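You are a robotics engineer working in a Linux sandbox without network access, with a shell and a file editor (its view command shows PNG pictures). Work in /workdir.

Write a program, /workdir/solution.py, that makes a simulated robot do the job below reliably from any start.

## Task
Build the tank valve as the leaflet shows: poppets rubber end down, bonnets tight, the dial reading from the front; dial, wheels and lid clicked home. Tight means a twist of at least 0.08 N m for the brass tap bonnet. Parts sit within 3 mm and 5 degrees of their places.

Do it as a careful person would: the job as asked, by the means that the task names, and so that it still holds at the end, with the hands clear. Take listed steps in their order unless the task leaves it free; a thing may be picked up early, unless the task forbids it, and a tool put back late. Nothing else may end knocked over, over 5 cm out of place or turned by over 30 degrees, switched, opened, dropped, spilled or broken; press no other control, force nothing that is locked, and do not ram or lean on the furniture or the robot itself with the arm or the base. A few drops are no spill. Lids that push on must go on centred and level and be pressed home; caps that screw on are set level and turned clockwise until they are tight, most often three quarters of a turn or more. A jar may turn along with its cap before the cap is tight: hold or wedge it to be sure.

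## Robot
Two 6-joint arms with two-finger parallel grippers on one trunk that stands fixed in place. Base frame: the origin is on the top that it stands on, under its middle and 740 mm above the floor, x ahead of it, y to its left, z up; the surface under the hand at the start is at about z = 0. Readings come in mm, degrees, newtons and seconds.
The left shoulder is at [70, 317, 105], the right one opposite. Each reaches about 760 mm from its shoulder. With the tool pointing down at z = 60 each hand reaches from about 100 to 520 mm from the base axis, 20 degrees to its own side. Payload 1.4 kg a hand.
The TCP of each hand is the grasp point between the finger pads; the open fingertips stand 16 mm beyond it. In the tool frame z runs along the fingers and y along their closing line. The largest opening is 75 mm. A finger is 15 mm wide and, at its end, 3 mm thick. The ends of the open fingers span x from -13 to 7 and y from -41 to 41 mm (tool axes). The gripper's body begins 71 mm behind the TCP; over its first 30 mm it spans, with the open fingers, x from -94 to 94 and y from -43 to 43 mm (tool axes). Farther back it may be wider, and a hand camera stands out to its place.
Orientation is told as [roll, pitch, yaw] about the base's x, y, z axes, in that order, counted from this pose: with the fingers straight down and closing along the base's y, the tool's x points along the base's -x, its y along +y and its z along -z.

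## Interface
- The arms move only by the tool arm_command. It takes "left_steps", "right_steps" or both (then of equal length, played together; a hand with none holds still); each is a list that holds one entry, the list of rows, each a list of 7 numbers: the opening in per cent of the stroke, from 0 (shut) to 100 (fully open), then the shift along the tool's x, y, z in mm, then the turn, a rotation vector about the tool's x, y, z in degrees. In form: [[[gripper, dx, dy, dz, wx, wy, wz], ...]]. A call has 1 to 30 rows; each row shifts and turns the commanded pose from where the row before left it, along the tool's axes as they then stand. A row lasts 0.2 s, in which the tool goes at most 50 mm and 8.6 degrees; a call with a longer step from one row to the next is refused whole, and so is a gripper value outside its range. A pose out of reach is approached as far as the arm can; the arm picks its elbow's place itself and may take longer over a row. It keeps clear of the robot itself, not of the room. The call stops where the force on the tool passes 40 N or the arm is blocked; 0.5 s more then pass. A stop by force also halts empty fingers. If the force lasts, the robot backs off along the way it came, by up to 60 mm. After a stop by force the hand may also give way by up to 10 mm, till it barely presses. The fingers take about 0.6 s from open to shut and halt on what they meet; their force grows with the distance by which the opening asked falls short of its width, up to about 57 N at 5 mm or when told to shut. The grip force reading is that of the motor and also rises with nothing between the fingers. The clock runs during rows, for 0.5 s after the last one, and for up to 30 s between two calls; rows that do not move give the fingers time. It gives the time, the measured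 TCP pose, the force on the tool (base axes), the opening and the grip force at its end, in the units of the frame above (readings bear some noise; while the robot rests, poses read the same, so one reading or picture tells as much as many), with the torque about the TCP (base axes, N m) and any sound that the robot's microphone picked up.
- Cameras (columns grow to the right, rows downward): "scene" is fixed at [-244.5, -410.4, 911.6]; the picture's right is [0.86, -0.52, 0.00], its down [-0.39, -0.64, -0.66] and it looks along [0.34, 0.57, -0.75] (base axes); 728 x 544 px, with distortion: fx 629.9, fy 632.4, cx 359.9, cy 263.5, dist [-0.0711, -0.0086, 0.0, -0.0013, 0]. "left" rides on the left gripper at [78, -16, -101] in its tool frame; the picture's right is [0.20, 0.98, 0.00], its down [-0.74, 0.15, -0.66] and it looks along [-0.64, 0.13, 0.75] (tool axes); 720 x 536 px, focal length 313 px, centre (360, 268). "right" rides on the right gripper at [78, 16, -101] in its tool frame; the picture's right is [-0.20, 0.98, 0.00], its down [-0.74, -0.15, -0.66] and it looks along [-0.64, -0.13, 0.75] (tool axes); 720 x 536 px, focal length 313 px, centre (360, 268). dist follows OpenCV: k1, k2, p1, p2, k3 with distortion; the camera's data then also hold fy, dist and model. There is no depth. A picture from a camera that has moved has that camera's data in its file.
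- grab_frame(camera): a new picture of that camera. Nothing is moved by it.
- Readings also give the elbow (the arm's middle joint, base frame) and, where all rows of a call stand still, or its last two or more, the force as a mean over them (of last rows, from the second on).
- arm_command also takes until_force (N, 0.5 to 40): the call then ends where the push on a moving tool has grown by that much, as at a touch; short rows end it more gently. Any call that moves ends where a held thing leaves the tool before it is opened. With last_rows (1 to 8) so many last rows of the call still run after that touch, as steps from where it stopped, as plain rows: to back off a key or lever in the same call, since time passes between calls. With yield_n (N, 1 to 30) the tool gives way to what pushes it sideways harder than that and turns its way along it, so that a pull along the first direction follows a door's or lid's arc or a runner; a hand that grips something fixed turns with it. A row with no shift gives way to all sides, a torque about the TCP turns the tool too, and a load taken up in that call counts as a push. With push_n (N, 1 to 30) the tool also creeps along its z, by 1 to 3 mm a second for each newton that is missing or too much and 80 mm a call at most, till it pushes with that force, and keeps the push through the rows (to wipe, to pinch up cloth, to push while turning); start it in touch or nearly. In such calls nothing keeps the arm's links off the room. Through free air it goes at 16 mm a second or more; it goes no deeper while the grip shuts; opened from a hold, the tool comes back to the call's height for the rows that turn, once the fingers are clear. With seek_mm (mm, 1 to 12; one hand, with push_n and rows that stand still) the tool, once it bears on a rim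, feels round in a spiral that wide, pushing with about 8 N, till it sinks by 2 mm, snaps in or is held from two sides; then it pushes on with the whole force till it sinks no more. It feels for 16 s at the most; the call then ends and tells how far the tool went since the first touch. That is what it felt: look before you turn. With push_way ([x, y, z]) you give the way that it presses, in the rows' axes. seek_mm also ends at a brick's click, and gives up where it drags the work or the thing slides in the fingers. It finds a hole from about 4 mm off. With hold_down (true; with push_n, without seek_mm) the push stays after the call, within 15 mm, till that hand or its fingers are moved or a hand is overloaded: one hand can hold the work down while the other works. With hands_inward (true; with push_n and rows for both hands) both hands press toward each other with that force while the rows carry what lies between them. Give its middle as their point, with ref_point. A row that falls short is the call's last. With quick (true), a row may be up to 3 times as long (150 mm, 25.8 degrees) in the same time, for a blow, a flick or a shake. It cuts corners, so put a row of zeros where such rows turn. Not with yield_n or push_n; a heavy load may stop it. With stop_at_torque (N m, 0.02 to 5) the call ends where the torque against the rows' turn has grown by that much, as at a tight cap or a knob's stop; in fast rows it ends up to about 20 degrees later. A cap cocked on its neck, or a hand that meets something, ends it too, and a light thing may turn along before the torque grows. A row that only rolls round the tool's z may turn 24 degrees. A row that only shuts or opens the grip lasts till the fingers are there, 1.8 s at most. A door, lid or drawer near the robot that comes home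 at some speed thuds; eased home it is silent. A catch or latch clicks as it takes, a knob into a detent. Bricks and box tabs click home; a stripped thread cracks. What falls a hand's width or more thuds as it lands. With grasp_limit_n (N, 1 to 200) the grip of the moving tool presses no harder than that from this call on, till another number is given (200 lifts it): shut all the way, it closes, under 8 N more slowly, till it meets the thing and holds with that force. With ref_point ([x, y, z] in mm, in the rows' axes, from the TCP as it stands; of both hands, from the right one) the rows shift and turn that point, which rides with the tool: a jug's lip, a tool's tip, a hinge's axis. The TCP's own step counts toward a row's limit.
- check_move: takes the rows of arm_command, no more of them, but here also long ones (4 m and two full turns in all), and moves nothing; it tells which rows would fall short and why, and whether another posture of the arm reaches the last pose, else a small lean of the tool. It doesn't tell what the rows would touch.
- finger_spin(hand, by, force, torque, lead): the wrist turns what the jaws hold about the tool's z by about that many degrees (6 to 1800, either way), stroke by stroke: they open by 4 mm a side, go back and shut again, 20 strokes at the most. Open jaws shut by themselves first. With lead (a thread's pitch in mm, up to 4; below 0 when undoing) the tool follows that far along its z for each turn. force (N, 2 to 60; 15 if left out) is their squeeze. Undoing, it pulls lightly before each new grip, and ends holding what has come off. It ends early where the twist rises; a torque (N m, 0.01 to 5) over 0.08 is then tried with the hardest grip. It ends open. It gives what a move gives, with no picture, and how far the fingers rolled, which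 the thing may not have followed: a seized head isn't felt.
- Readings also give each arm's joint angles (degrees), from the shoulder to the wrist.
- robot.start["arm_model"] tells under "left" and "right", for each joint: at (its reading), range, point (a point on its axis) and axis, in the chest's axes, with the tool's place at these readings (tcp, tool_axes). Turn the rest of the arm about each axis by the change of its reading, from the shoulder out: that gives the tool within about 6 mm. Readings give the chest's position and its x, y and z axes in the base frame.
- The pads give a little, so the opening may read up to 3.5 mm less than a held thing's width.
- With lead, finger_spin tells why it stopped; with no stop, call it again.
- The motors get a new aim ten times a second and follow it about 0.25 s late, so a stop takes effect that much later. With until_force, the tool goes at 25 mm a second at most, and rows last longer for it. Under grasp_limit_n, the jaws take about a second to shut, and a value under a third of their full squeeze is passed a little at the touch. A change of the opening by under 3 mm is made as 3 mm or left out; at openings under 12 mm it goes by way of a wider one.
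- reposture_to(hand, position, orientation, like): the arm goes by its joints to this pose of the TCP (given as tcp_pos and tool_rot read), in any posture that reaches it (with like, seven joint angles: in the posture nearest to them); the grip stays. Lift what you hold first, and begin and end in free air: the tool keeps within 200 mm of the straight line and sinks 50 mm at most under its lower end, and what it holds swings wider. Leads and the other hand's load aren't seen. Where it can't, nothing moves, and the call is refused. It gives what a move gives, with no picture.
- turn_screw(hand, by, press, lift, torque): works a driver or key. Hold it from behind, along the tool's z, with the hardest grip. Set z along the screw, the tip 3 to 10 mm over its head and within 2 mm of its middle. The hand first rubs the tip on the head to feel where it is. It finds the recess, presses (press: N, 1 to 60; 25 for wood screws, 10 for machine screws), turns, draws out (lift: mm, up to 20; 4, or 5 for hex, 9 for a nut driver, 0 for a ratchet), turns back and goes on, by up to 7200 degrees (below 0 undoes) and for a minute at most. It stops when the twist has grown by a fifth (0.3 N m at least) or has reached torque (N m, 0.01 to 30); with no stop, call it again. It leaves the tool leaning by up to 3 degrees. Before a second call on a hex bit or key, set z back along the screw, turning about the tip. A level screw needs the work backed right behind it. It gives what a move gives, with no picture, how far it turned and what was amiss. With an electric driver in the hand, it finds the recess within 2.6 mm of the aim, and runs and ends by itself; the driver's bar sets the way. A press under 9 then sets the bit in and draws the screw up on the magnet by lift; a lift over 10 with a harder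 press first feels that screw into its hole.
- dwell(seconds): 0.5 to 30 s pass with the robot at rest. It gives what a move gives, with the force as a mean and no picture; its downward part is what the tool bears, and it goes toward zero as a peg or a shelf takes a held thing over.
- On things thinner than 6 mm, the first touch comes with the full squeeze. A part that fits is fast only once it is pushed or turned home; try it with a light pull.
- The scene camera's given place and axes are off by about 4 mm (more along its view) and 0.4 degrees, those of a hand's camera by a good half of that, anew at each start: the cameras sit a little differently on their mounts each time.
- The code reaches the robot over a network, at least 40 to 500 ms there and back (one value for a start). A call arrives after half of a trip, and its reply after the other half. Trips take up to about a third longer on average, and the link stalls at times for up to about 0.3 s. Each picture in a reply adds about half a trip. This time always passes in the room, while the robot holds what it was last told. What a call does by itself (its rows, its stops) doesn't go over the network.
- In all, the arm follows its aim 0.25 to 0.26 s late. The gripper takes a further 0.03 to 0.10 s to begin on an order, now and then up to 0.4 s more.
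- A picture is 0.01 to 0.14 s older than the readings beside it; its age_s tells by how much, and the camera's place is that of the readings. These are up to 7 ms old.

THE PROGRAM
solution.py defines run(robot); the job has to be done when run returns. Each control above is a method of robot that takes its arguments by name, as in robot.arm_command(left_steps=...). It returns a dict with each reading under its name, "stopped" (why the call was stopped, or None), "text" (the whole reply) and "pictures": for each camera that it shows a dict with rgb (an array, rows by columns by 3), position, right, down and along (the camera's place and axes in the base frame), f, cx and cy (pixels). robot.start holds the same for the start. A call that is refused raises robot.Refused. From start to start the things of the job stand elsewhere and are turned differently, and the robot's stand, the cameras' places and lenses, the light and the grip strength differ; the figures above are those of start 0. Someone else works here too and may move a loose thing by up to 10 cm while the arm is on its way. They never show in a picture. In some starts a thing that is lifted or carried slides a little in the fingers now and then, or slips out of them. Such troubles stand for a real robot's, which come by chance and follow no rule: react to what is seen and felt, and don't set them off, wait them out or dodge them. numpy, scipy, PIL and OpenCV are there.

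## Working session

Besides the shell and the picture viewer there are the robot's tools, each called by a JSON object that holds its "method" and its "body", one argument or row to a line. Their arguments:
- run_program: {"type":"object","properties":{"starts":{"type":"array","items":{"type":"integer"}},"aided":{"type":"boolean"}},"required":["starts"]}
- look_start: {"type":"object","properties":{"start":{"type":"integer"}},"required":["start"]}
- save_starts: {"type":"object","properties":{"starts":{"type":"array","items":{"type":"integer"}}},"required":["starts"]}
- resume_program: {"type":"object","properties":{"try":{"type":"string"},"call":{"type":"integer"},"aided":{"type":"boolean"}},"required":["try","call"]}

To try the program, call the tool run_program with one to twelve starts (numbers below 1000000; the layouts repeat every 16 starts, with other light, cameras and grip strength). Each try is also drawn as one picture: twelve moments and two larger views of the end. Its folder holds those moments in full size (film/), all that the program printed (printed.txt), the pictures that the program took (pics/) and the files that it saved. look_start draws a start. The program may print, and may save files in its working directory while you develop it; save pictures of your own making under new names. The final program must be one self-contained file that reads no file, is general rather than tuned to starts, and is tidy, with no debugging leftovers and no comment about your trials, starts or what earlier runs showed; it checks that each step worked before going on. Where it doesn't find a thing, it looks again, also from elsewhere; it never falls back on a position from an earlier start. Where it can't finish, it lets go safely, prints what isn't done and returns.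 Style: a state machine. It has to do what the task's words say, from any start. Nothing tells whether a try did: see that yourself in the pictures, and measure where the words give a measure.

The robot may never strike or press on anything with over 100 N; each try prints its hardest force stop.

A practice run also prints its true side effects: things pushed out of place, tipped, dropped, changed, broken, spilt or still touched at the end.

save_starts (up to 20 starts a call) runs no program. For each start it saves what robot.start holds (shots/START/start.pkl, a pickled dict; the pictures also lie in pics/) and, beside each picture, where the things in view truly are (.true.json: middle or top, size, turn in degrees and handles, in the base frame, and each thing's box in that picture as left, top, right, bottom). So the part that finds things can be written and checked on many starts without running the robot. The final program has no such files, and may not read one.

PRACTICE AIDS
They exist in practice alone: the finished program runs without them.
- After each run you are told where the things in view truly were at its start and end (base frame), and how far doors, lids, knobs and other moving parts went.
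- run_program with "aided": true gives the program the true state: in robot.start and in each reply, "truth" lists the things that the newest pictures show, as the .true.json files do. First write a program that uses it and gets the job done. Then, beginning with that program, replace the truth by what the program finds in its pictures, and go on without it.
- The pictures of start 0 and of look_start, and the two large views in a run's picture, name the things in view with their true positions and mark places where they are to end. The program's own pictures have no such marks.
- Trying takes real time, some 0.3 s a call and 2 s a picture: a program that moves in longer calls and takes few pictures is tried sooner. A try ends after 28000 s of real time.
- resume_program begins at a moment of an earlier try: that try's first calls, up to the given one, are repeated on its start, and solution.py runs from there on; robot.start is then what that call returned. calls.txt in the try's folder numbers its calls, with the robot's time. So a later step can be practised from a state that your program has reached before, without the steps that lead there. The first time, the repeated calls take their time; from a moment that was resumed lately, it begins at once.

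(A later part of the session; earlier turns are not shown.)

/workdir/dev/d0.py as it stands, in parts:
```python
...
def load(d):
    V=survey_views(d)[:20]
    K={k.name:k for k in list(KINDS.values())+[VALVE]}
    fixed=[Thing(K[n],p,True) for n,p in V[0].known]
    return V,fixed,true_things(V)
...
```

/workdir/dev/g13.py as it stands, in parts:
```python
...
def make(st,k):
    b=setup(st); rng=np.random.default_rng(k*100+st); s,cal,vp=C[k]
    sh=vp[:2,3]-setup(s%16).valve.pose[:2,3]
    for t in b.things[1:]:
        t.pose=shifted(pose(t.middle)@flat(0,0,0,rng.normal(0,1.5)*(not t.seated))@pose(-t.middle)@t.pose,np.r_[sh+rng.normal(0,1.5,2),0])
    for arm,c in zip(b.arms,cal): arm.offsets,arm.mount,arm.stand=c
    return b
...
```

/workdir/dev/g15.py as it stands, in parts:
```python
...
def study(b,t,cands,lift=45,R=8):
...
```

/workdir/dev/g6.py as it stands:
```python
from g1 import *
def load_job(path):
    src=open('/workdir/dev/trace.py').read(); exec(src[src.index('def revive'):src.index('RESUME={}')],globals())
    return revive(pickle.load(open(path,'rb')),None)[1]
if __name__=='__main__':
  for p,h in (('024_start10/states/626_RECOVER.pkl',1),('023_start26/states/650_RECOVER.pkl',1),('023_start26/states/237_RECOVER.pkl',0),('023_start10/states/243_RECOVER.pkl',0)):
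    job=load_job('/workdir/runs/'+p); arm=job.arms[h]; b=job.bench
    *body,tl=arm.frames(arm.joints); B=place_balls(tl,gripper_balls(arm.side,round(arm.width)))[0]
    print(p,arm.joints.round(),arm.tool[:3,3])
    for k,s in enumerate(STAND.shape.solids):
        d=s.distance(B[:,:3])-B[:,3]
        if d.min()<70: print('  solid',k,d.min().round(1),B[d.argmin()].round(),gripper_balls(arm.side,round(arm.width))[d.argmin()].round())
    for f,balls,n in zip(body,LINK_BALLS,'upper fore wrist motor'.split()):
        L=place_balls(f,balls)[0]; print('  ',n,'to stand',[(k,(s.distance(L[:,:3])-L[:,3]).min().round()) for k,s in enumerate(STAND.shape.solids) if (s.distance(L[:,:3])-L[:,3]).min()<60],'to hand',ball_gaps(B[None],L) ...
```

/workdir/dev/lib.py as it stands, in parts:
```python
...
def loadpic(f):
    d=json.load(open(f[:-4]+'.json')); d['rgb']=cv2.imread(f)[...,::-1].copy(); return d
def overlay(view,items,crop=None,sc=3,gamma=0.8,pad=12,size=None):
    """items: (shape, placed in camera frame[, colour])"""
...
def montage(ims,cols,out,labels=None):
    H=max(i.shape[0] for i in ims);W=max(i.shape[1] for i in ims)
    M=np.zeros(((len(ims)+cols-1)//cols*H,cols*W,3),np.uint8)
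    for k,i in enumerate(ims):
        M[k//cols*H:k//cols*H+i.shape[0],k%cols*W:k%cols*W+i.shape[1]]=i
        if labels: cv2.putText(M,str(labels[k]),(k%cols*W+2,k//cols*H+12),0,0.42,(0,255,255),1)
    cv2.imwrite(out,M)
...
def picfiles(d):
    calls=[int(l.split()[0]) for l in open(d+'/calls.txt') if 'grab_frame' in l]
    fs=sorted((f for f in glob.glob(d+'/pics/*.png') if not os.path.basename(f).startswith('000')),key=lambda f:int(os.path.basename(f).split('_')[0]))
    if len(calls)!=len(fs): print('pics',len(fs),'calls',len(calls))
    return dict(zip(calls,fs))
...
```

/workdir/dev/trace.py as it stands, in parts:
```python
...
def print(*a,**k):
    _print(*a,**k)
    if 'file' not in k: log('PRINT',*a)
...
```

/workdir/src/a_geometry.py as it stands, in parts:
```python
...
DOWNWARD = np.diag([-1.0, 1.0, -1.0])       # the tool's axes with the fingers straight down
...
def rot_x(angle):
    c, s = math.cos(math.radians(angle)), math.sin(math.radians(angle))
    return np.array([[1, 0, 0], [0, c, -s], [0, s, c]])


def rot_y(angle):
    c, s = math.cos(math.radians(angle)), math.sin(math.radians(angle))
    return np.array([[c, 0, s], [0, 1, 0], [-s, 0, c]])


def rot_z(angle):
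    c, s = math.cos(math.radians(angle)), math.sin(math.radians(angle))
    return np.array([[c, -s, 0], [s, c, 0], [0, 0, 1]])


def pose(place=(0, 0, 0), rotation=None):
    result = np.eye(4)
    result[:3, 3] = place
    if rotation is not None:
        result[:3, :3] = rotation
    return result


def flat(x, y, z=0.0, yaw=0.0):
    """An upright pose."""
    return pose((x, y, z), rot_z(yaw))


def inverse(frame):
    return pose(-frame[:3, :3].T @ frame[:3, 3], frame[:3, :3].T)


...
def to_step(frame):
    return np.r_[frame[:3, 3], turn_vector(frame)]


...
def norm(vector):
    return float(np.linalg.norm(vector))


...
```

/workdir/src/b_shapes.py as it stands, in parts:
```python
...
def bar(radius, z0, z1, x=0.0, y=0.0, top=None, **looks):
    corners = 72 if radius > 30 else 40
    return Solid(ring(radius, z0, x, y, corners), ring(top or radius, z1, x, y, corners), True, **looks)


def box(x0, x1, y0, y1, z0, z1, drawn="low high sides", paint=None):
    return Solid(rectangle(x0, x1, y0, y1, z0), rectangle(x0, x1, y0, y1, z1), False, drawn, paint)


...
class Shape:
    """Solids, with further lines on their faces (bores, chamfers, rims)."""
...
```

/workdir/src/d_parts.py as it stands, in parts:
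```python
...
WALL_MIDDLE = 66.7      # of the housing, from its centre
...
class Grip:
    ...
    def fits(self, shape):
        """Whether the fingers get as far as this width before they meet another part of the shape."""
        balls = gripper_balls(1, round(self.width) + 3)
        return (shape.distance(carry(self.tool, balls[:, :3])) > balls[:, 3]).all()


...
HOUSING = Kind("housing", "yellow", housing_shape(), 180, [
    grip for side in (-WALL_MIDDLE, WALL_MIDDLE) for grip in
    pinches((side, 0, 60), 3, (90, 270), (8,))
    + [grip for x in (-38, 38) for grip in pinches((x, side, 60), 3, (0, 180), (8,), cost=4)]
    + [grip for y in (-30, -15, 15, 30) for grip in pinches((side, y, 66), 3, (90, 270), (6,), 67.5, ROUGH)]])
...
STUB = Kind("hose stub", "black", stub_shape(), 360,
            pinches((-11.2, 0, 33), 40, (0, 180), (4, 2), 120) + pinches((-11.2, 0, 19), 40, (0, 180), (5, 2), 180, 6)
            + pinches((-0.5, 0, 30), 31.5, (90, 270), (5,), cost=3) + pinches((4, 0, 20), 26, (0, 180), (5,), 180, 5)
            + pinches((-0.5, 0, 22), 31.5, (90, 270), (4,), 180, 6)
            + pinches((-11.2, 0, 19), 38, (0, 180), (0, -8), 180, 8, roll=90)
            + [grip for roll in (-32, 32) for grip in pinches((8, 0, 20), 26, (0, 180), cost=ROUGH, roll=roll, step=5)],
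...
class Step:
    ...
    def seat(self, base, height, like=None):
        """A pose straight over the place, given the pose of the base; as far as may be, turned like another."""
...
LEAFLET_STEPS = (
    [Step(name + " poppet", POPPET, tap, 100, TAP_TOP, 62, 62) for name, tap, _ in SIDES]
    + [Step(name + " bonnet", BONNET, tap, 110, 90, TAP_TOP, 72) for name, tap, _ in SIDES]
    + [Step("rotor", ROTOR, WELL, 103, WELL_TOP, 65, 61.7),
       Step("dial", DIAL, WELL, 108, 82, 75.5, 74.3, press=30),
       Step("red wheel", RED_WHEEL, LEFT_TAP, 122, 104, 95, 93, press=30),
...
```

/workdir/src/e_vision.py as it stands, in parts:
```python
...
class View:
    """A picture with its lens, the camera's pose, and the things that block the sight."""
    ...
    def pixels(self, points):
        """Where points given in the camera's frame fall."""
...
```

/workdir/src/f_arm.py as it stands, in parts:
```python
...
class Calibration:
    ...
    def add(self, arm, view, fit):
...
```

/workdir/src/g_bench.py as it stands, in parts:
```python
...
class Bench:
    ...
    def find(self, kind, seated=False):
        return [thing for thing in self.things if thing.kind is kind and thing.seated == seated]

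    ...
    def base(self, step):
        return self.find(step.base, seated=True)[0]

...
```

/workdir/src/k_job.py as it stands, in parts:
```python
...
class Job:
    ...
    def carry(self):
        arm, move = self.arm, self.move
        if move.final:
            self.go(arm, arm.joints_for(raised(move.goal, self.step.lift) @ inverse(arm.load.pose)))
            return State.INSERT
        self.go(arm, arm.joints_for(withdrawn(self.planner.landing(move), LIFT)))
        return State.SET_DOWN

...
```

View /workdir/runs/029_start170/film/00_0s.png

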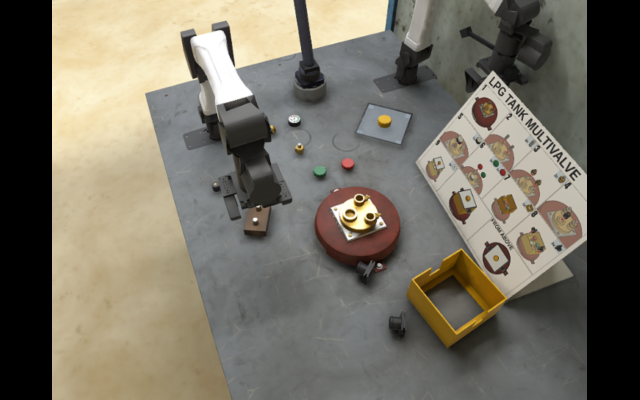

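```bash
cd /workdir/dev; cat > g16.py <<'E'
from g15 import *
import g15,g14
g15.upright_enough=lambda tools:(tools[:,2,2]<-.2)
for k in (8,31):
  b=make(10,k); print('== cal',k)
  for step in LEAFLET_STEPS[:8]:
    t=b.find(step.kind)[0]; t.pose=step.seat(b.base(step).pose,step.home); t.seated=True
  t=b.find(HOUSING)[0]; S=WALL_MIDDLE
  c=[(('full',side,y,z,bite,yaw,tilt),Grip(pose((side,y,z),rot_z(yaw)@rot_y(tilt)@DOWNWARD),bite,3,0)) for side in(-S,S) for y in (-45,-38,-30,-22,-15,15,22,30,38,45) for z in (66,70) for bite in (4,) for yaw in (90,270) for tilt in np.r_[-80:-49:2.5,50:81:2.5]]
  study(b,t,c,45,5); print('lift 25'); study(b,t,c,25,5)
  t.pose=LEAFLET_STEPS[8].seat(b.valve.pose,40); t.seated=True
  t=max(b.find(STUB),key=lambda t:t.pose[0,3]); b.things.remove(min(b.find(STUB),key=lambda t:t.pose[0,3])); print(to_step(t.pose))
  c=[(('tube',x,bite,roll,yaw,tilt),Grip(pose((x,0,20),rot_x(roll)@rot_z(yaw)@rot_y(tilt)@DOWNWARD),bite,26,0)) for x in (11,) for bite in (3,) for roll in range(-85,86,5) for yaw in (0,180) for tilt in np.arange(-80,81,2.5)]
  study(b,t,c)
E
OMP_NUM_THREADS=1 python3 g16.py | sed 's/np.float64//g'
```

```text
== cal 8
768 of 2080 fit
left margin 32 gap 0.8 ('full', -66.7, -22, 70, 4, 90, (-75.0)) [ 27.  58.  60. -11. 126.  15.] h 2 [('housing', 0.8)]
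left margin 20 gap 2.8 ('full', -66.7, -15, 70, 4, 90, (-72.5)) [ 26.  60.  53.  -4. 125.  17.] h 8 [('housing', 2.8)]
left margin 24 gap 1.5 ('full', -66.7, -22, 70, 4, 90, (-72.5)) [ 27.  58.  57.  -5. 125.  17.] h 8 [('housing', 1.5)]
left margin 24 gap 0.9 ('full', -66.7, -30, 70, 4, 90, (-70.0)) [ 27.  57.  56.  -1. 125.  19.] h 14 [('housing', 0.9)]
left margin 24 gap 0.8 ('full', -66.7, -15, 70, 4, 90, (-75.0)) [ 27.  59.  57. -10. 126.  15.] h 2 [('housing', 0.8)]
right margin 8 gap -6.7 ('full', 66.7, -15, 70, 4, 90, (-75.0)) [ 22.  67.  44.  -3. 103.   4.] h 2 [('valve', -6.7), ('housing', 0.8)]
right margin 0 gap -4.8 ('full', 66.7, -15, 70, 4, 90, (-72.5)) [ 22.  69.  38.   4. 103.   4.] h 8 [('valve', -4.8), ('housing', 2.8)]
right margin 12 gap -9.7 ('full', 66.7, -22, 70, 4, 90, (-75.0)) [ 23.  64.  49.  -6. 103.   4.] h 2 [('valve', -9.7), ('housing', 0.8)]
right margin 4 gap -11.6 ('full', 66.7, -22, 70, 4, 90, (-72.5)) [ 22.  66.  44.   1. 103.   4.] h 8 [('valve', -11.6), ('housing', 1.5)]
right margin 4 gap -13.1 ('full', 66.7, -30, 70, 4, 90, (-70.0)) [ 23.  64.  45.   4. 103.   5.] h 14 [('valve', -13.1), ('housing', 0.9)]
lift 25
768 of 2080 fit
left margin 24 gap 2.8 ('full', -66.7, -15, 70, 4, 90, (-72.5)) [ 26.  60.  53.  -4. 125.  17.] h 8 [('housing', 2.8)]
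left margin 28 gap 1.5 ('full', -66.7, -22, 70, 4, 90, (-72.5)) [ 27.  58.  57.  -5. 125.  17.] h 8 [('housing', 1.5)]
left margin 36 gap 0.8 ('full', -66.7, -22, 70, 4, 90, (-75.0)) [ 27.  58.  60. -11. 126.  15.] h 2 [('housing', 0.8)]
left margin 32 gap 0.8 ('full', -66.7, -15, 70, 4, 90, (-75.0)) [ 27.  59.  57. -10. 126.  15.] h 2 [('housing', 0.8)]
left margin 28 gap 0.9 ('full', -66.7, -30, 70, 4, 90, (-70.0)) [ 27.  57.  56.  -1. 125.  19.] h 14 [('housing', 0.9)]
right margin 12 gap -6.7 ('full', 66.7, -15, 70, 4, 90, (-75.0)) [ 22.  67.  44.  -3. 103.   4.] h 2 [('valve', -6.7), ('housing', 0.8)]
right margin 4 gap -4.8 ('full', 66.7, -15, 70, 4, 90, (-72.5)) [ 22.  69.  38.   4. 103.   4.] h 8 [('valve', -4.8), ('housing', 2.8)]
right margin 16 gap -9.7 ('full', 66.7, -22, 70, 4, 90, (-75.0)) [ 23.  64.  49.  -6. 103.   4.] h 2 [('valve', -9.7), ('housing', 0.8)]
right margin 12 gap -11.6 ('full', 66.7, -22, 70, 4, 90, (-72.5)) [ 22.  66.  44.   1. 103.   4.] h 8 [('valve', -11.6), ('housing', 1.5)]
right margin 12 gap -13.1 ('full', 66.7, -30, 70, 4, 90, (-70.0)) [ 23.  64.  45.   4. 103.   5.] h 14 [('valve', -13.1), ('housing', 0.9)]
[ 752.05 -115.19    0.     -0.     -0.   -119.38]
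2387 of 4550 fit
right margin 8 gap 3.5 ('tube', 11, 3, 35, 180, (-50.0)) [ 13.  71.  35.  20.  71. -55.] h 4 []
right margin 4 gap 2.7 ('tube', 11, 3, 40, 180, (-42.5)) [ 15.  71.  33.  22.  82. -57.] h 3 [('housing', 2.7)]
right margin 16 gap -1.3 ('tube', 11, 3, 40, 180, (-50.0)) [ 13.  67.  46.  11.  74. -57.] h 2 [('housing', -1.3)]
right margin 20 gap -2.9 ('tube', 11, 3, 40, 180, (-52.5)) [ 13.  66.  49.   7.  71. -57.] h -3 [('housing', -1.7)]
right margin 12 gap -0.7 ('tube', 11, 3, 40, 180, (-47.5)) [ 14.  68.  43.  14.  76. -57.] h 3 [('housing', -0.7)]
right margin 0 gap 3.6 ('tube', 11, 3, 35, 180, (-47.5)) [ 13.  73.  29.  25.  74. -55.] h 4 []
right margin 8 gap 0.3 ('tube', 11, 3, 40, 180, (-45.0)) [ 15.  69.  39.  18.  79. -57.] h 3 [('housing', 0.3)]
right margin 12 gap -1.1 ('tube', 11, 3, 35, 180, (-52.5)) [ 12.  69.  39.  16.  69. -55.] h -1 []
== cal 31
768 of 2080 fit
left margin 32 gap 1.5 ('full', -66.7, -22, 70, 4, 90, (-72.5)) [ 28.  56.  60.  -8. 127.  14.] h 8 [('housing', 1.5)]
left margin 24 gap 2.8 ('full', -66.7, -15, 70, 4, 90, (-72.5)) [ 27.  58.  57.  -7. 127.  14.] h 8 [('housing', 2.8)]
left margin 36 gap 0.8 ('full', -66.7, -22, 70, 4, 90, (-75.0)) [ 28.  56.  64. -14. 128.  12.] h 2 [('housing', 0.8)]
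left margin 32 gap 0.8 ('full', -66.7, -15, 70, 4, 90, (-75.0)) [ 28.  57.  61. -13. 128.  12.] h 2 [('housing', 0.8)]
left margin 28 gap 0.9 ('full', -66.7, -30, 70, 4, 90, (-70.0)) [ 28.  55.  60.  -3. 127.  16.] h 14 [('housing', 0.9)]
right margin 0 gap -8.8 ('full', 66.7, -15, 70, 4, 90, (-75.0)) [21. 70. 39.  0. 99.  4.] h 2 [('valve', -8.8), ('housing', 0.8)]
right margin 8 gap -11.8 ('full', 66.7, -22, 70, 4, 90, (-75.0)) [21. 66. 45. -3. 99.  4.] h 2 [('valve', -11.8), ('housing', 0.8)]
right margin 0 gap -13.1 ('full', 66.7, -30, 70, 4, 90, (-70.0)) [21. 67. 40.  7. 98.  5.] h 14 [('valve', -13.1), ('housing', 0.8)]
right margin 0 gap -15.5 ('full', 66.7, -22, 70, 4, 90, (-72.5)) [21. 68. 39.  4. 99.  5.] h 8 [('valve', -15.5), ('housing', 1.5)]
lift 25
768 of 2080 fit
left margin 28 gap 2.8 ('full', -66.7, -15, 70, 4, 90, (-72.5)) [ 27.  58.  57.  -7. 127.  14.] h 8 [('housing', 2.8)]
left margin 36 gap 1.5 ('full', -66.7, -22, 70, 4, 90, (-72.5)) [ 28.  56.  60.  -8. 127.  14.] h 8 [('housing', 1.5)]
left margin 28 gap 2.0 ('full', -66.7, -22, 70, 4, 90, (-70.0)) [ 27.  57.  56.  -2. 127.  16.] h 14 [('housing', 2.0)]
left margin 24 gap 4.4 ('full', -66.7, -15, 70, 4, 90, (-70.0)) [ 27.  59.  53.  -0. 126.  15.] h 14 []
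left margin 32 gap 0.9 ('full', -66.7, -30, 70, 4, 90, (-70.0)) [ 28.  55.  60.  -3. 127.  16.] h 14 [('housing', 0.9)]
right margin 4 gap -8.8 ('full', 66.7, -15, 70, 4, 90, (-75.0)) [21. 70. 39.  0. 99.  4.] h 2 [('valve', -8.8), ('housing', 0.8)]
right margin 12 gap -11.8 ('full', 66.7, -22, 70, 4, 90, (-75.0)) [21. 66. 45. -3. 99.  4.] h 2 [('valve', -11.8), ('housing', 0.8)]
right margin 0 gap -10.0 ('full', 66.7, -15, 70, 4, 90, (-72.5)) [21. 72. 31.  8. 98.  5.] h 8 [('valve', -10.0), ('housing', 2.8)]
right margin 8 gap -13.1 ('full', 66.7, -30, 70, 4, 90, (-70.0)) [21. 67. 40.  7. 98.  5.] h 14 [('valve', -13.1), ('housing', 0.8)]
right margin 0 gap -13.1 ('full', 66.7, -22, 70, 4, 90, (-70.0)) [21. 71. 31. 12. 98.  5.] h 14 [('valve', -13.1), ('housing', 2.0)]
[ 749.78 -113.49    0.     -0.     -0.   -118.56]
2387 of 4550 fit
right margin 0 gap 3.6 ('tube', 11, 3, 35, 180, (-47.5)) [ 12.  77.  21.  31.  72. -54.] h 4 []
right margin 4 gap 1.4 ('tube', 11, 3, 35, 180, (-50.0)) [ 12.  74.  30.  25.  69. -54.] h 4 [('housing', 1.4)]
right margin 8 gap -1.1 ('tube', 11, 3, 35, 180, (-52.5)) [ 11.  72.  35.  20.  66. -54.] h -1 [('housing', -0.7)]
right margin 8 gap -1.2 ('tube', 11, 3, 40, 180, (-45.0)) [ 14.  71.  35.  21.  77. -56.] h 3 [('housing', -1.2)]
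right margin 12 gap -3.7 ('tube', 11, 3, 40, 180, (-47.5)) [ 13.  70.  39.  17.  74. -57.] h 3 [('housing', -3.7)]
right margin 0 gap -0.1 ('tube', 11, 3, 40, 180, (-42.5)) [ 15.  74.  29.  26.  79. -56.] h 3 [('housing', -0.1)]
right margin 20 gap -8.1 ('tube', 11, 3, 40, 180, (-55.0)) [ 11.  67.  47.   8.  66. -56.] h -8 [('housing', -6.9)]
right margin 28 gap -11.6 ('tube', 11, 3, 45, 180, (-55.0)) [ 12.  65.  54.   0.  68. -59.] h -9 [('housing', -11.6)]
```

```bash
cd /workdir; cat > dev/lug.py <<'E'
from g6 import *
d='/workdir/runs/029_start174'; F=pickle.load(open(d+'/fits.pkl','rb')); valve=[p for n,p,s in F['things'] if n=='valve'][0]
H,BY,BH=float(sys.argv[1]),float(sys.argv[2]),float(sys.argv[3])
lug=Shape([box(-16,16,90,126,0,H),bar(8,H,H+1.5,0,BY),bar(5.5,H+1.5,BH,0,BY)])
pf=picfiles(d); C=[]
for x in F['fits']:
    if x['h']=='scene' or x['call'] not in pf: continue
    for yaw in (0,180):
        P=valve@flat(0,0,0,yaw); p=carry(inverse(x['camera'])@P,(0,113,3)); e=carry(inverse(P),x['camera'][:3,3])
        if p[2]>40 and norm(p)<230 and abs(p[0]/p[2])<1 and -.8<p[1]/p[2]<.1 and e[1]>150: C.append((norm(p)+e[2],x['call'],x,P,p))
C.sort(key=lambda c:c[0]); ims=[];labs=[];seen=set()
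for _,c,x,P,p in C:
    if c in seen: continue
    seen.add(c); v=View(loadpic(pf[c])); u=v.pixels(p); r=30*313/norm(p); crop=np.r_[np.clip(u-r,0,(700,516)),np.clip(u+r,20,(720,536))].astype(int)
    ims+=[overlay(v,[(lug,inverse(x['camera'])@P,(0,255,255))],crop,size=370,gamma=.7)[::-1,::-1]]; labs+=[str(c)]
    if len(ims)==8: break
montage(ims,4,'/workdir/v/a.png',labs)
E
cd dev; OMP_NUM_THREADS=1 python3 lug.py 4 113 10
```

```text
Traceback (most recent call last):
  File "/workdir/dev/lug.py", line 17, in <module>
    montage(ims,4,'/workdir/v/a.png',labs)
    ~~~~~~~^^^^^^^^^^^^^^^^^^^^^^^^^^^^^^^
  File "/workdir/dev/lib.py", line 25, in montage
    H=max(i.shape[0] for i in ims);W=max(i.shape[1] for i in ims)
ValueError: max() iterable argument is empty
```

View /workdir/v/a.png

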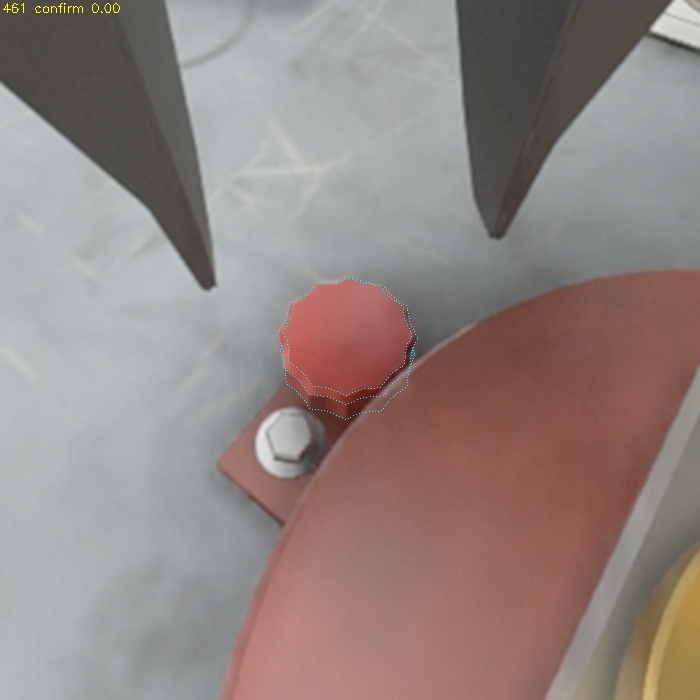

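```bash
cd /workdir; cat > dev/lug.py <<'E'
from g6 import *
H,BY,BH=float(sys.argv[1]),float(sys.argv[2]),float(sys.argv[3]); C=[]
lug=Shape([box(-16,16,90,126,0,H),bar(8,H,H+1.5,0,BY),bar(5.5,H+1.5,BH,0,BY)])
for d in glob.glob('/workdir/runs/029_start*'):
  F=pickle.load(open(d+'/fits.pkl','rb')); valve=[p for n,p,s in F['things'] if n=='valve'][0]; pf=picfiles(d)
  for x in F['fits']:
    if x['h']=='scene' or x['call'] not in pf: continue
    for yaw in (0,180):
        P=valve@flat(0,0,0,yaw); p=carry(inverse(x['camera'])@P,(0,113,3)); e=carry(inverse(P),x['camera'][:3,3])
        if p[2]>40 and norm(p)<260 and abs(p[0]/p[2])<1.05 and -.8<p[1]/p[2]<.0 and e[1]>125: C.append((norm(p)+e[2],(d[-3:],x['call']),x,P,p,pf[x['call']]))
C.sort(key=lambda c:c[0]); ims=[];labs=[];seen=set()
for _,c,x,P,p,f in C:
    if c in seen: continue
    seen.add(c); v=View(loadpic(f)); u=v.pixels(p); r=30*313/norm(p); crop=np.r_[np.clip(u-r,0,(700,516)),np.clip(u+r,20,(720,536))].astype(int)
    ims+=[overlay(v,[(lug,inverse(x['camera'])@P,(0,255,255))],crop,size=370,gamma=.7)[::-1,::-1]]; labs+=[str(c)]
    if len(ims)==8: break
montage(ims,4,'/workdir/v/a.png',labs)
E
cd dev; OMP_NUM_THREADS=1 python3 lug.py 4 113 10
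```

```text
(no output)
```

View /workdir/v/a.png

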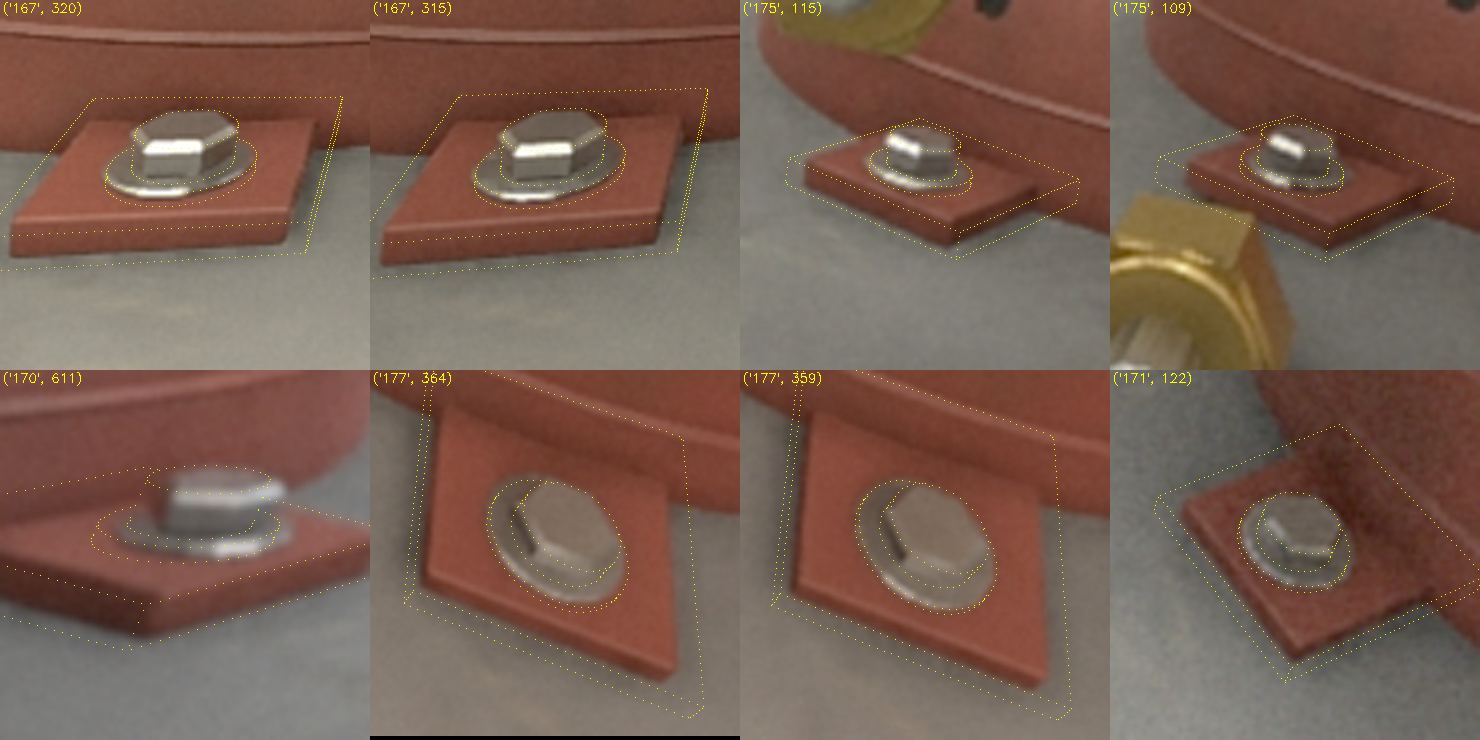

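```bash
cd /workdir; ls; ls dev; wc -l src/*.py; cat src/d_parts.py
```

```text
__pycache__
bak
dev
log.txt
pics
runs
shots
solution.py
src
start0
v
aided.py
ba0.pkl
ba0.py
ba1.pkl
ba1.py
ba2.pkl
ba2.py
ba3.pkl
ba3.py
ba4.pkl
ba4.py
ba5.py
ba6.pkl
ba6.py
brief.sh
build.sh
c1.py
c2.py
c3.py
c4.py
cals.pkl
d0.py
d1.py
d10.py
d11.py
d12.py
d13.py
d14.py
d15.py
d16.py
d2.py
d3.py
d4.py
d5.py
d6.py
d7.py
d8.py
d9.py
dial1.py
dr.py
drop_exp.py
e.py
e1.py
e2.py
e3.py
e4.py
e5.py
e6.py
ed.py
err1.py
err2.py
err3.py
err4.py
exp1.py
f1.py
f2.py
f3.pkl
f3.py
g1.py
g10.py
g11.py
g12.py
g13.py
g14.py
g15.py
g16.py
g2.py
g3.py
g4.py
g5.py
g6.py
g7.py
g8.py
g9.py
hyp.pkl
ih.py
ih2.py
ih3.py
inject.py
inject2.py
ins.py
job0.py
k1.py
kin0.py
l1.py
l2.py
lag0.py
lag1.py
lag2.py
lay.py
layouts.pkl
lib.py
lug.py
mklay.py
mont.py
osc.py
p1.py
p2.pkl
p2.py
pv.py
r1.py
res.sh
s1.py
sb.sh
se1.py
se2.py
se3.py
self_exp.py
shapefit.py
show.py
sl1.py
sl2.py
st1.py
st2.py
st3.py
st4.py
sv.py
t1.py
tones.pkl
trace.py
vis0.py
vs.py
w1.py
x_core.py
x_kin.py
xl.py
z1.py
z2.py
z3.py
z4.py
   152 src/a_geometry.py
   155 src/b_shapes.py
   137 src/c_robot.py
   260 src/d_parts.py
   184 src/e_vision.py
   255 src/f_arm.py
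   243 src/g_bench.py
   156 src/h_find.py
   295 src/h_spot.py
   231 src/i_plan.py
    62 src/j_search.py
   469 src/k_job.py
  2599 total
# --------------------------------------------------------------------------------------
# The valve and its parts. A part's frame has its origin under its middle as it stands.
# The valve's x points from its front to its back, its y to the left.
# --------------------------------------------------------------------------------------

TANK_TOP, WELL_TOP, TAP_TOP, HOUSING_HEIGHT = 40.0, 73.0, 77.0, 76.0
WELL = (-22.0, 0.0)
LEFT_TAP, RIGHT_TAP = (14.0, 27.0), (14.0, -27.0)
WALL_MIDDLE = 66.7      # of the housing, from its centre
POPPET_HOLES, POPPET_HOLE_FLOOR = (-20.0, 20.0), 10.0
ROUGH = 30.0            # the cost of a grip that will only do for moving a part about on the bench


@dataclass(eq=False)
class Grip:
    spot: np.ndarray    # the tool's axes at the middle of the pinch, in the part's frame
    bite: float         # how far the fingertips reach beyond the spot
    width: float
    cost: float

    @property
    def tool(self):
        return self.spot @ pose((0, 0, self.bite - FINGERTIP))

    def fits(self, shape):
        """Whether the fingers get as far as this width before they meet another part of the shape."""
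        balls = gripper_balls(1, round(self.width) + 3)
        return (shape.distance(carry(self.tool, balls[:, :3])) > balls[:, 3]).all()


def pinches(spot, width, yaws=(0, 90, 180, 270), bites=(4.0,), lean=60, cost=0.0, roll=0, step=7.5):
    """Grips at a spot, turned about the part's z and tilted about their closing line."""
    return [Grip(pose(spot, rot_x(roll) @ rot_z(yaw) @ rot_y(tilt) @ DOWNWARD), bite, width,
                 cost + 3 * rank + min(abs(tilt), 60) ** 2 / 400)
            for yaw in yaws for tilt in np.arange(-lean, lean + 1, step) for rank, bite in enumerate(bites)]


def end_to_end(length):
    """Grips along the axis of a part that lies on its side."""
    return pinches((0, 0, length / 2), length, (0, 180), (3,), 180, ROUGH, roll=90, step=15)


def lying(shape, rotation):
    """The pose of a turned shape that touches the bench, with its middle over the origin."""
    x, y, _ = rotation @ shape.middle
    return pose((-x, -y, -(shape.corners @ rotation[2]).min()), rotation)


ON_SIDE, UPSIDE_DOWN = rot_y(90), rot_y(180)


@dataclass(eq=False)
class Kind:
    name: str
    paint: str
    shape: Shape
    period: float = 360.0       # its outline repeats after this turn about its z; 0 if it is round
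    grips: list = field(default_factory=list)
    tumbles: tuple = ()         # how else than upright it can lie on the bench
    squeeze: float = 57.0
    two_ended: bool = False     # whether it is the same upside down

    def __post_init__(self):
        self.rests = [np.eye(4)] + [lying(self.shape, rotation) for rotation in self.tumbles]
        self.grips = [grip for grip in self.grips if grip.fits(self.shape)]
        self.end_over_end = pose(UP * 2 * self.shape.middle[2], UPSIDE_DOWN)
        self.turns = np.array([flat(0, 0, 0, yaw) for yaw in np.arange(0, 360, self.period or 15)])
        if self.two_ended:
            self.turns = np.vstack([self.turns, self.turns @ self.end_over_end])

    def lowest(self, placed):
        """The height of its lowest point at a pose."""
        return carry(placed, self.shape.corners)[:, 2].min()


@dataclass(eq=False)
class Thing:
    kind: Kind
    pose: np.ndarray
    seated: bool = False
    doubt: float = 0.0      # how far it may be from that pose

    @property
    def middle(self):
        return carry(self.pose, self.kind.shape.middle)

    @property
    def upright(self):
        return self.pose[2, 2] > 0.85

    @property
    def turns(self):
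        """The changes of its frame that make no difference. An upright dial shows which way it faces."""
        return self.kind.turns[:1] if self.kind is DIAL and self.upright else self.kind.turns


VALVE = Kind("valve", "red", Shape(
    [bar(100.6, 1.7, 19.6, drawn="low high"), bar(100.5, 19.6, 36.75, top=95.9, drawn="high"),
     bar(88, 30, TANK_TOP, drawn=""), box(-50, 50, -50, 50, TANK_TOP, 44.8, drawn="low high"),
     Solid(square(50, 44.8), square(47.5, 48), drawn="high"),
     bar(44, 48, 61), bar(16.9, 61, WELL_TOP, *WELL)]
    + [bar(12.4, 61, TAP_TOP, *tap) for tap in (LEFT_TAP, RIGHT_TAP)]
    + [box(25, 42, y - 6, y + 6, 63, 75, drawn="") for _, y in (LEFT_TAP, RIGHT_TAP)]
    + [bar(4.1, 48, 51.2, x, y, drawn="high") for x in (-39, 39) for y in (-39, 39)]
    + [box(-16, 16, -126, 126, 0, 10, drawn="")],
    [closed(circle(10.1, WELL_TOP, *WELL))]
    + [closed(circle(8.1, TAP_TOP, *tap)) for tap in (LEFT_TAP, RIGHT_TAP)]))

LEAFLET = Kind("leaflet", "white", Shape(
    [Solid(rectangle(-96, 96, -210, 210, 0), rectangle(38, 40, -210, 210, 265), drawn="")],
    [closed(np.array([(-96, -210, 0), (-96, 210, 0), (38, 210, 265), (38, -210, 265)], float))]
    + [np.array([(-96, y, 0), (96, y, 0)], float) for y in (-210, 210)]))

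STAND = Kind("robot's stand", "black", Shape(
    [bar(60, 0, 110), bar(32, 110, 560), bar(120, 560, 760, 20)]
    + [solid for y in (-300, 300) for solid in (box(26, 100, y - 101, y + 101, 0, 6), bar(45, 6, 125, 65, y))]))

BLOCK = Kind("drilled block", "brown", Shape(
    [box(-39.8, 39.8, -25.85, 25.85, 0.2, 21.85)], [closed(circle(7, 21.85, x)) for x in POPPET_HOLES]), 180)

POPPET = Kind("poppet", "steel", Shape(
    [bar(5.85, 0.5, 2, drawn="low", paint="black"), bar(5.9, 2, 26.75, paint="mirror"),
     bar(5.9, 26.75, 27.65, top=5, drawn="high")]),
    0, pinches((0, 0, 22), 12, bites=(4, 1), lean=150) + pinches((0, 0, 25), 12, bites=(4, 1), lean=150, cost=2)
    + pinches((0, 0, 6), 12, bites=(4, 1), lean=180, cost=8) + end_to_end(28), (ON_SIDE, UPSIDE_DOWN), 20)

BONNET = Kind("bonnet", "brass", Shape(
    [bar(7.8, 0.7, 6.65, drawn="low sides"),
     Solid(ring(12.6, 6.65, corners=6, phase=30), ring(12.6, 18.2, corners=6, phase=30)),
     bar(10.1, 18.2, 21, drawn="high"), bar(4.6, 21, 30.6, drawn="low sides", paint="mirror"),
     bar(4.6, 30.6, 31.7, top=3.8, drawn="high", paint="steel")]),
    60, pinches((0, 0, 13.5), 22, range(30, 360, 60)) + pinches((0, 0, 13), 25, (0, 180), (4, 1), 180, 10)
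    + end_to_end(32), (ON_SIDE,))

ROTOR = Kind("rotor", "black", Shape(
    [bar(9.15, 0.1, 0.95, top=10, drawn="low"), bar(10, 0.95, 19.05), bar(10, 19.05, 19.9, top=9.15, drawn="high"),
     bar(3, 0, 20, drawn="low high", paint="gleam")]),
    0, pinches((0, 0, 15), 20, bites=(4, 1), lean=120) + end_to_end(20), (ON_SIDE,), 20, two_ended=True)

DIAL = Kind("dial", "black", Shape(
    [bar(17.7, 0.1, 13.4, drawn="low sides"), bar(17.7, 13.4, 14.9, top=16.2, drawn="high"),
     bar(16, 14, 14.95, drawn="", paint="white")], [closed(circle(10.2, 0.1))]),
    0, pinches((0, 0, 9), 36, range(0, 360, 15), (4, 1)) + pinches((0, 0, 9), 36, (0, 180), (4, 1), 150)
    + pinches((0, 0, 4), 36, (0, 180), (5, 3), 180, 4) + end_to_end(15), (ON_SIDE, UPSIDE_DOWN))

WHEEL_SHAPE = Shape(
    [bar(15.75, 5.8, 14.3, drawn=""), bar(15.75, 14.3, 15.8, top=14.4, drawn=""), bar(9.2, 0.2, 5.8)],
    [closed(fluted(radius, z, 1.15, 15)) for radius, z in ((17, 5.8), (17, 14.3), (15.6, 15.85))]
    + [closed(circle(5.05, 0.2))])
RED_WHEEL, GREEN_WHEEL = (
    Kind(colour + " wheel", colour, WHEEL_SHAPE, 30, pinches((0, 0, 11), 33, bites=(4, 1), lean=150)
         + pinches((0, 0, 6), 33, (0, 180), (5, 3), 180, 6) + end_to_end(16), (ON_SIDE, UPSIDE_DOWN))
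    for colour in ("red", "green"))


def housing_shape(outer=68.3, inner=65.3, top=75.3, floor=2.7, hole=50.6, slot=15.65, sill=37.3):
    solids = []
    for frame in (flat(0, 0), flat(0, 0, 0, 180)):
        solids += [solid.moved(frame) for solid in (
            box(inner, outer, -outer, outer, 0, top, ""), box(-slot, slot, inner, outer, 0, sill, ""),
            box(-outer, -slot, inner, outer, 0, top, ""), box(slot, outer, inner, outer, 0, top, ""),
            box(hole, inner, -inner, inner, 0, floor, ""), box(-inner, inner, hole, inner, 0, floor, ""))]
    lines = [closed(square(*loop)) for loop in ((outer, 0), (inner, floor), (hole, floor), (hole, 0))]
    for half, bottom in ((outer, 0), (inner, floor)):
        rim = [(-half, top), (-slot, top), (-slot, sill), (slot, sill), (slot, top), (half, top)]
        for side in (-half, half):
            lines += [np.array([(x, side, z) for x, z in leg]) for leg in zip(rim, rim[1:])]
            lines += [np.array([(side, -half, top), (side, half, top)])]
            lines += [np.array([(x, side, bottom), (x, side, top)]) for x in (-half, half)]
    return Shape(solids, lines)


HOUSING = Kind("housing", "yellow", housing_shape(), 180, [
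    grip for side in (-WALL_MIDDLE, WALL_MIDDLE) for grip in
    pinches((side, 0, 60), 3, (90, 270), (8,))
    + [grip for x in (-38, 38) for grip in pinches((x, side, 60), 3, (0, 180), (8,), cost=4)]
    + [grip for y in (-30, -15, 15, 30) for grip in pinches((side, y, 66), 3, (90, 270), (6,), 67.5, ROUGH)]])


def stub_shape(faces=(-16.25, -13, -9.5, -6.2), half=19.9, web=15, top=37.7, end=15.25):
    """A plate with a groove round it, and a tube that points along x."""
    axis = pose((0, 0, 20), rot_y(90))
    solids = [box(*faces[:2], -half, half, 0, top, ""), box(*faces[1:3], -web, web, 4, top, ""),
              box(*faces[2:], -half, half, 0, top, ""), bar(12.8, faces[3], end, drawn="high sides").moved(axis),
              box(faces[3], 5.8, -3, 3, 0, 7.6)]
    side = [(faces[0], half), (faces[1], half), (faces[1], web), (faces[2], web), (faces[2], half), (faces[3], half)]
    rim = closed(np.array([(x, y, top) for x, y in side] + [(x, -y, top) for x, y in side[::-1]]))
    lines = [rim[i:i + 2] for i in range(len(rim) - 1)]
    lines += [np.array([(x, y, 0), (x, y, top)]) for x in faces for y in (-half, half)]
    lines += [np.array([(x, -half, 0), (x, half, 0)]) for x in faces[::3]]
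    return Shape(solids, lines + [carry(axis, closed(circle(9.7, x))) for x in (faces[0], end)])


STUB = Kind("hose stub", "black", stub_shape(), 360,
            pinches((-11.2, 0, 33), 40, (0, 180), (4, 2), 120) + pinches((-11.2, 0, 19), 40, (0, 180), (5, 2), 180, 6)
            + pinches((-0.5, 0, 30), 31.5, (90, 270), (5,), cost=3) + pinches((4, 0, 20), 26, (0, 180), (5,), 180, 5)
            + pinches((-0.5, 0, 22), 31.5, (90, 270), (4,), 180, 6)
            + pinches((-11.2, 0, 19), 38, (0, 180), (0, -8), 180, 8, roll=90)
            + [grip for roll in (-32, 32) for grip in pinches((8, 0, 20), 26, (0, 180), cost=ROUGH, roll=roll, step=5)],
            (ON_SIDE @ rot_z(180), ON_SIDE @ rot_z(71.7), ON_SIDE @ rot_z(-71.7), rot_y(167.3), ON_SIDE))

LID = Kind("lid", "yellow", Shape(
    [box(-68.2, 68.2, -68.2, 68.2, 6, 10.4, "high", "clear"), box(-64, 64, -64, 64, 0, 6, "", "clear"),
     bar(18.1, 9, 26.9, drawn="")]
    + [box(63.3, 68, -68, 68, 9, 10.3, "", "steel").moved(flat(0, 0, 0, yaw)) for yaw in range(0, 360, 90)],
    [closed(line) for line in (square(63.05, 10.4), fluted(19, 9.3, 0.75, 15), fluted(19, 24.85, 0.75, 15),
                               fluted(17, 27, 0.75, 15))]),
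    90, pinches((0, 0, 20), 37, range(0, 360, 30), (5, 2)))

LOOSE_THINGS = {HOUSING: 1, LID: 1, BLOCK: 1, DIAL: 1, RED_WHEEL: 1, GREEN_WHEEL: 1,
                BONNET: 2, STUB: 2, ROTOR: 1, POPPET: 2}


@dataclass(eq=False)
class Step:
    """One part's way into its place. Heights are those of the part's origin over the bench."""
    title: str
    kind: Kind
    place: tuple        # in the valve's frame
    clear: float        # from this height it goes straight down
    mouth: float        # here it meets what it goes into
    release: float      # down to here the fingers lead it
    home: float
    base: Kind = VALVE  # what it is lined up with
    yaw: float = 0.0
    press: float = 0.0  # the force that clicks it home

    @property
    def lift(self):
        return self.clear - self.release

    def goals(self, base):
        """The poses in which the part may be let go, given the pose of the base."""
        turns = self.kind.turns[:1] if self.kind is DIAL else self.kind.turns
        return self.seat(base, self.release) @ turns[turns[:, 2, 2] > 0]

    def seat(self, base, height, like=None):
        """A pose straight over the place, given the pose of the base; as far as may be, turned like another."""
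        seat = base @ flat(*self.place, height - TANK_TOP * (self.base is HOUSING), self.yaw)
        if like is None or self.kind is DIAL:
            return seat
        yaw = yaw_of(inverse(seat) @ like)
        return seat @ flat(0, 0, 0, yaw - wrap(yaw, self.kind.period) if self.kind.period >= 90 else yaw)


HOUSING_TOP = TANK_TOP + HOUSING_HEIGHT
SIDES = (("left", LEFT_TAP, 1), ("right", RIGHT_TAP, -1))
LEAFLET_STEPS = (
    [Step(name + " poppet", POPPET, tap, 100, TAP_TOP, 62, 62) for name, tap, _ in SIDES]
    + [Step(name + " bonnet", BONNET, tap, 110, 90, TAP_TOP, 72) for name, tap, _ in SIDES]
    + [Step("rotor", ROTOR, WELL, 103, WELL_TOP, 65, 61.7),
       Step("dial", DIAL, WELL, 108, 82, 75.5, 74.3, press=30),
       Step("red wheel", RED_WHEEL, LEFT_TAP, 122, 104, 95, 93, press=30),
       Step("green wheel", GREEN_WHEEL, RIGHT_TAP, 122, 104, 95, 93, press=30),
       Step("housing", HOUSING, (0, 0), 122, 48, TANK_TOP, TANK_TOP)]
    + [Step(name + " hose stub", STUB, (0, sign * (WALL_MIDDLE + 11.25)), 132, HOUSING_TOP, 89, 78,
            HOUSING, 90 * sign) for name, _, sign in SIDES]
    + [Step("lid", LID, (0, 0), 134, HOUSING_TOP, 111, 109.3, HOUSING, press=30)])
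```

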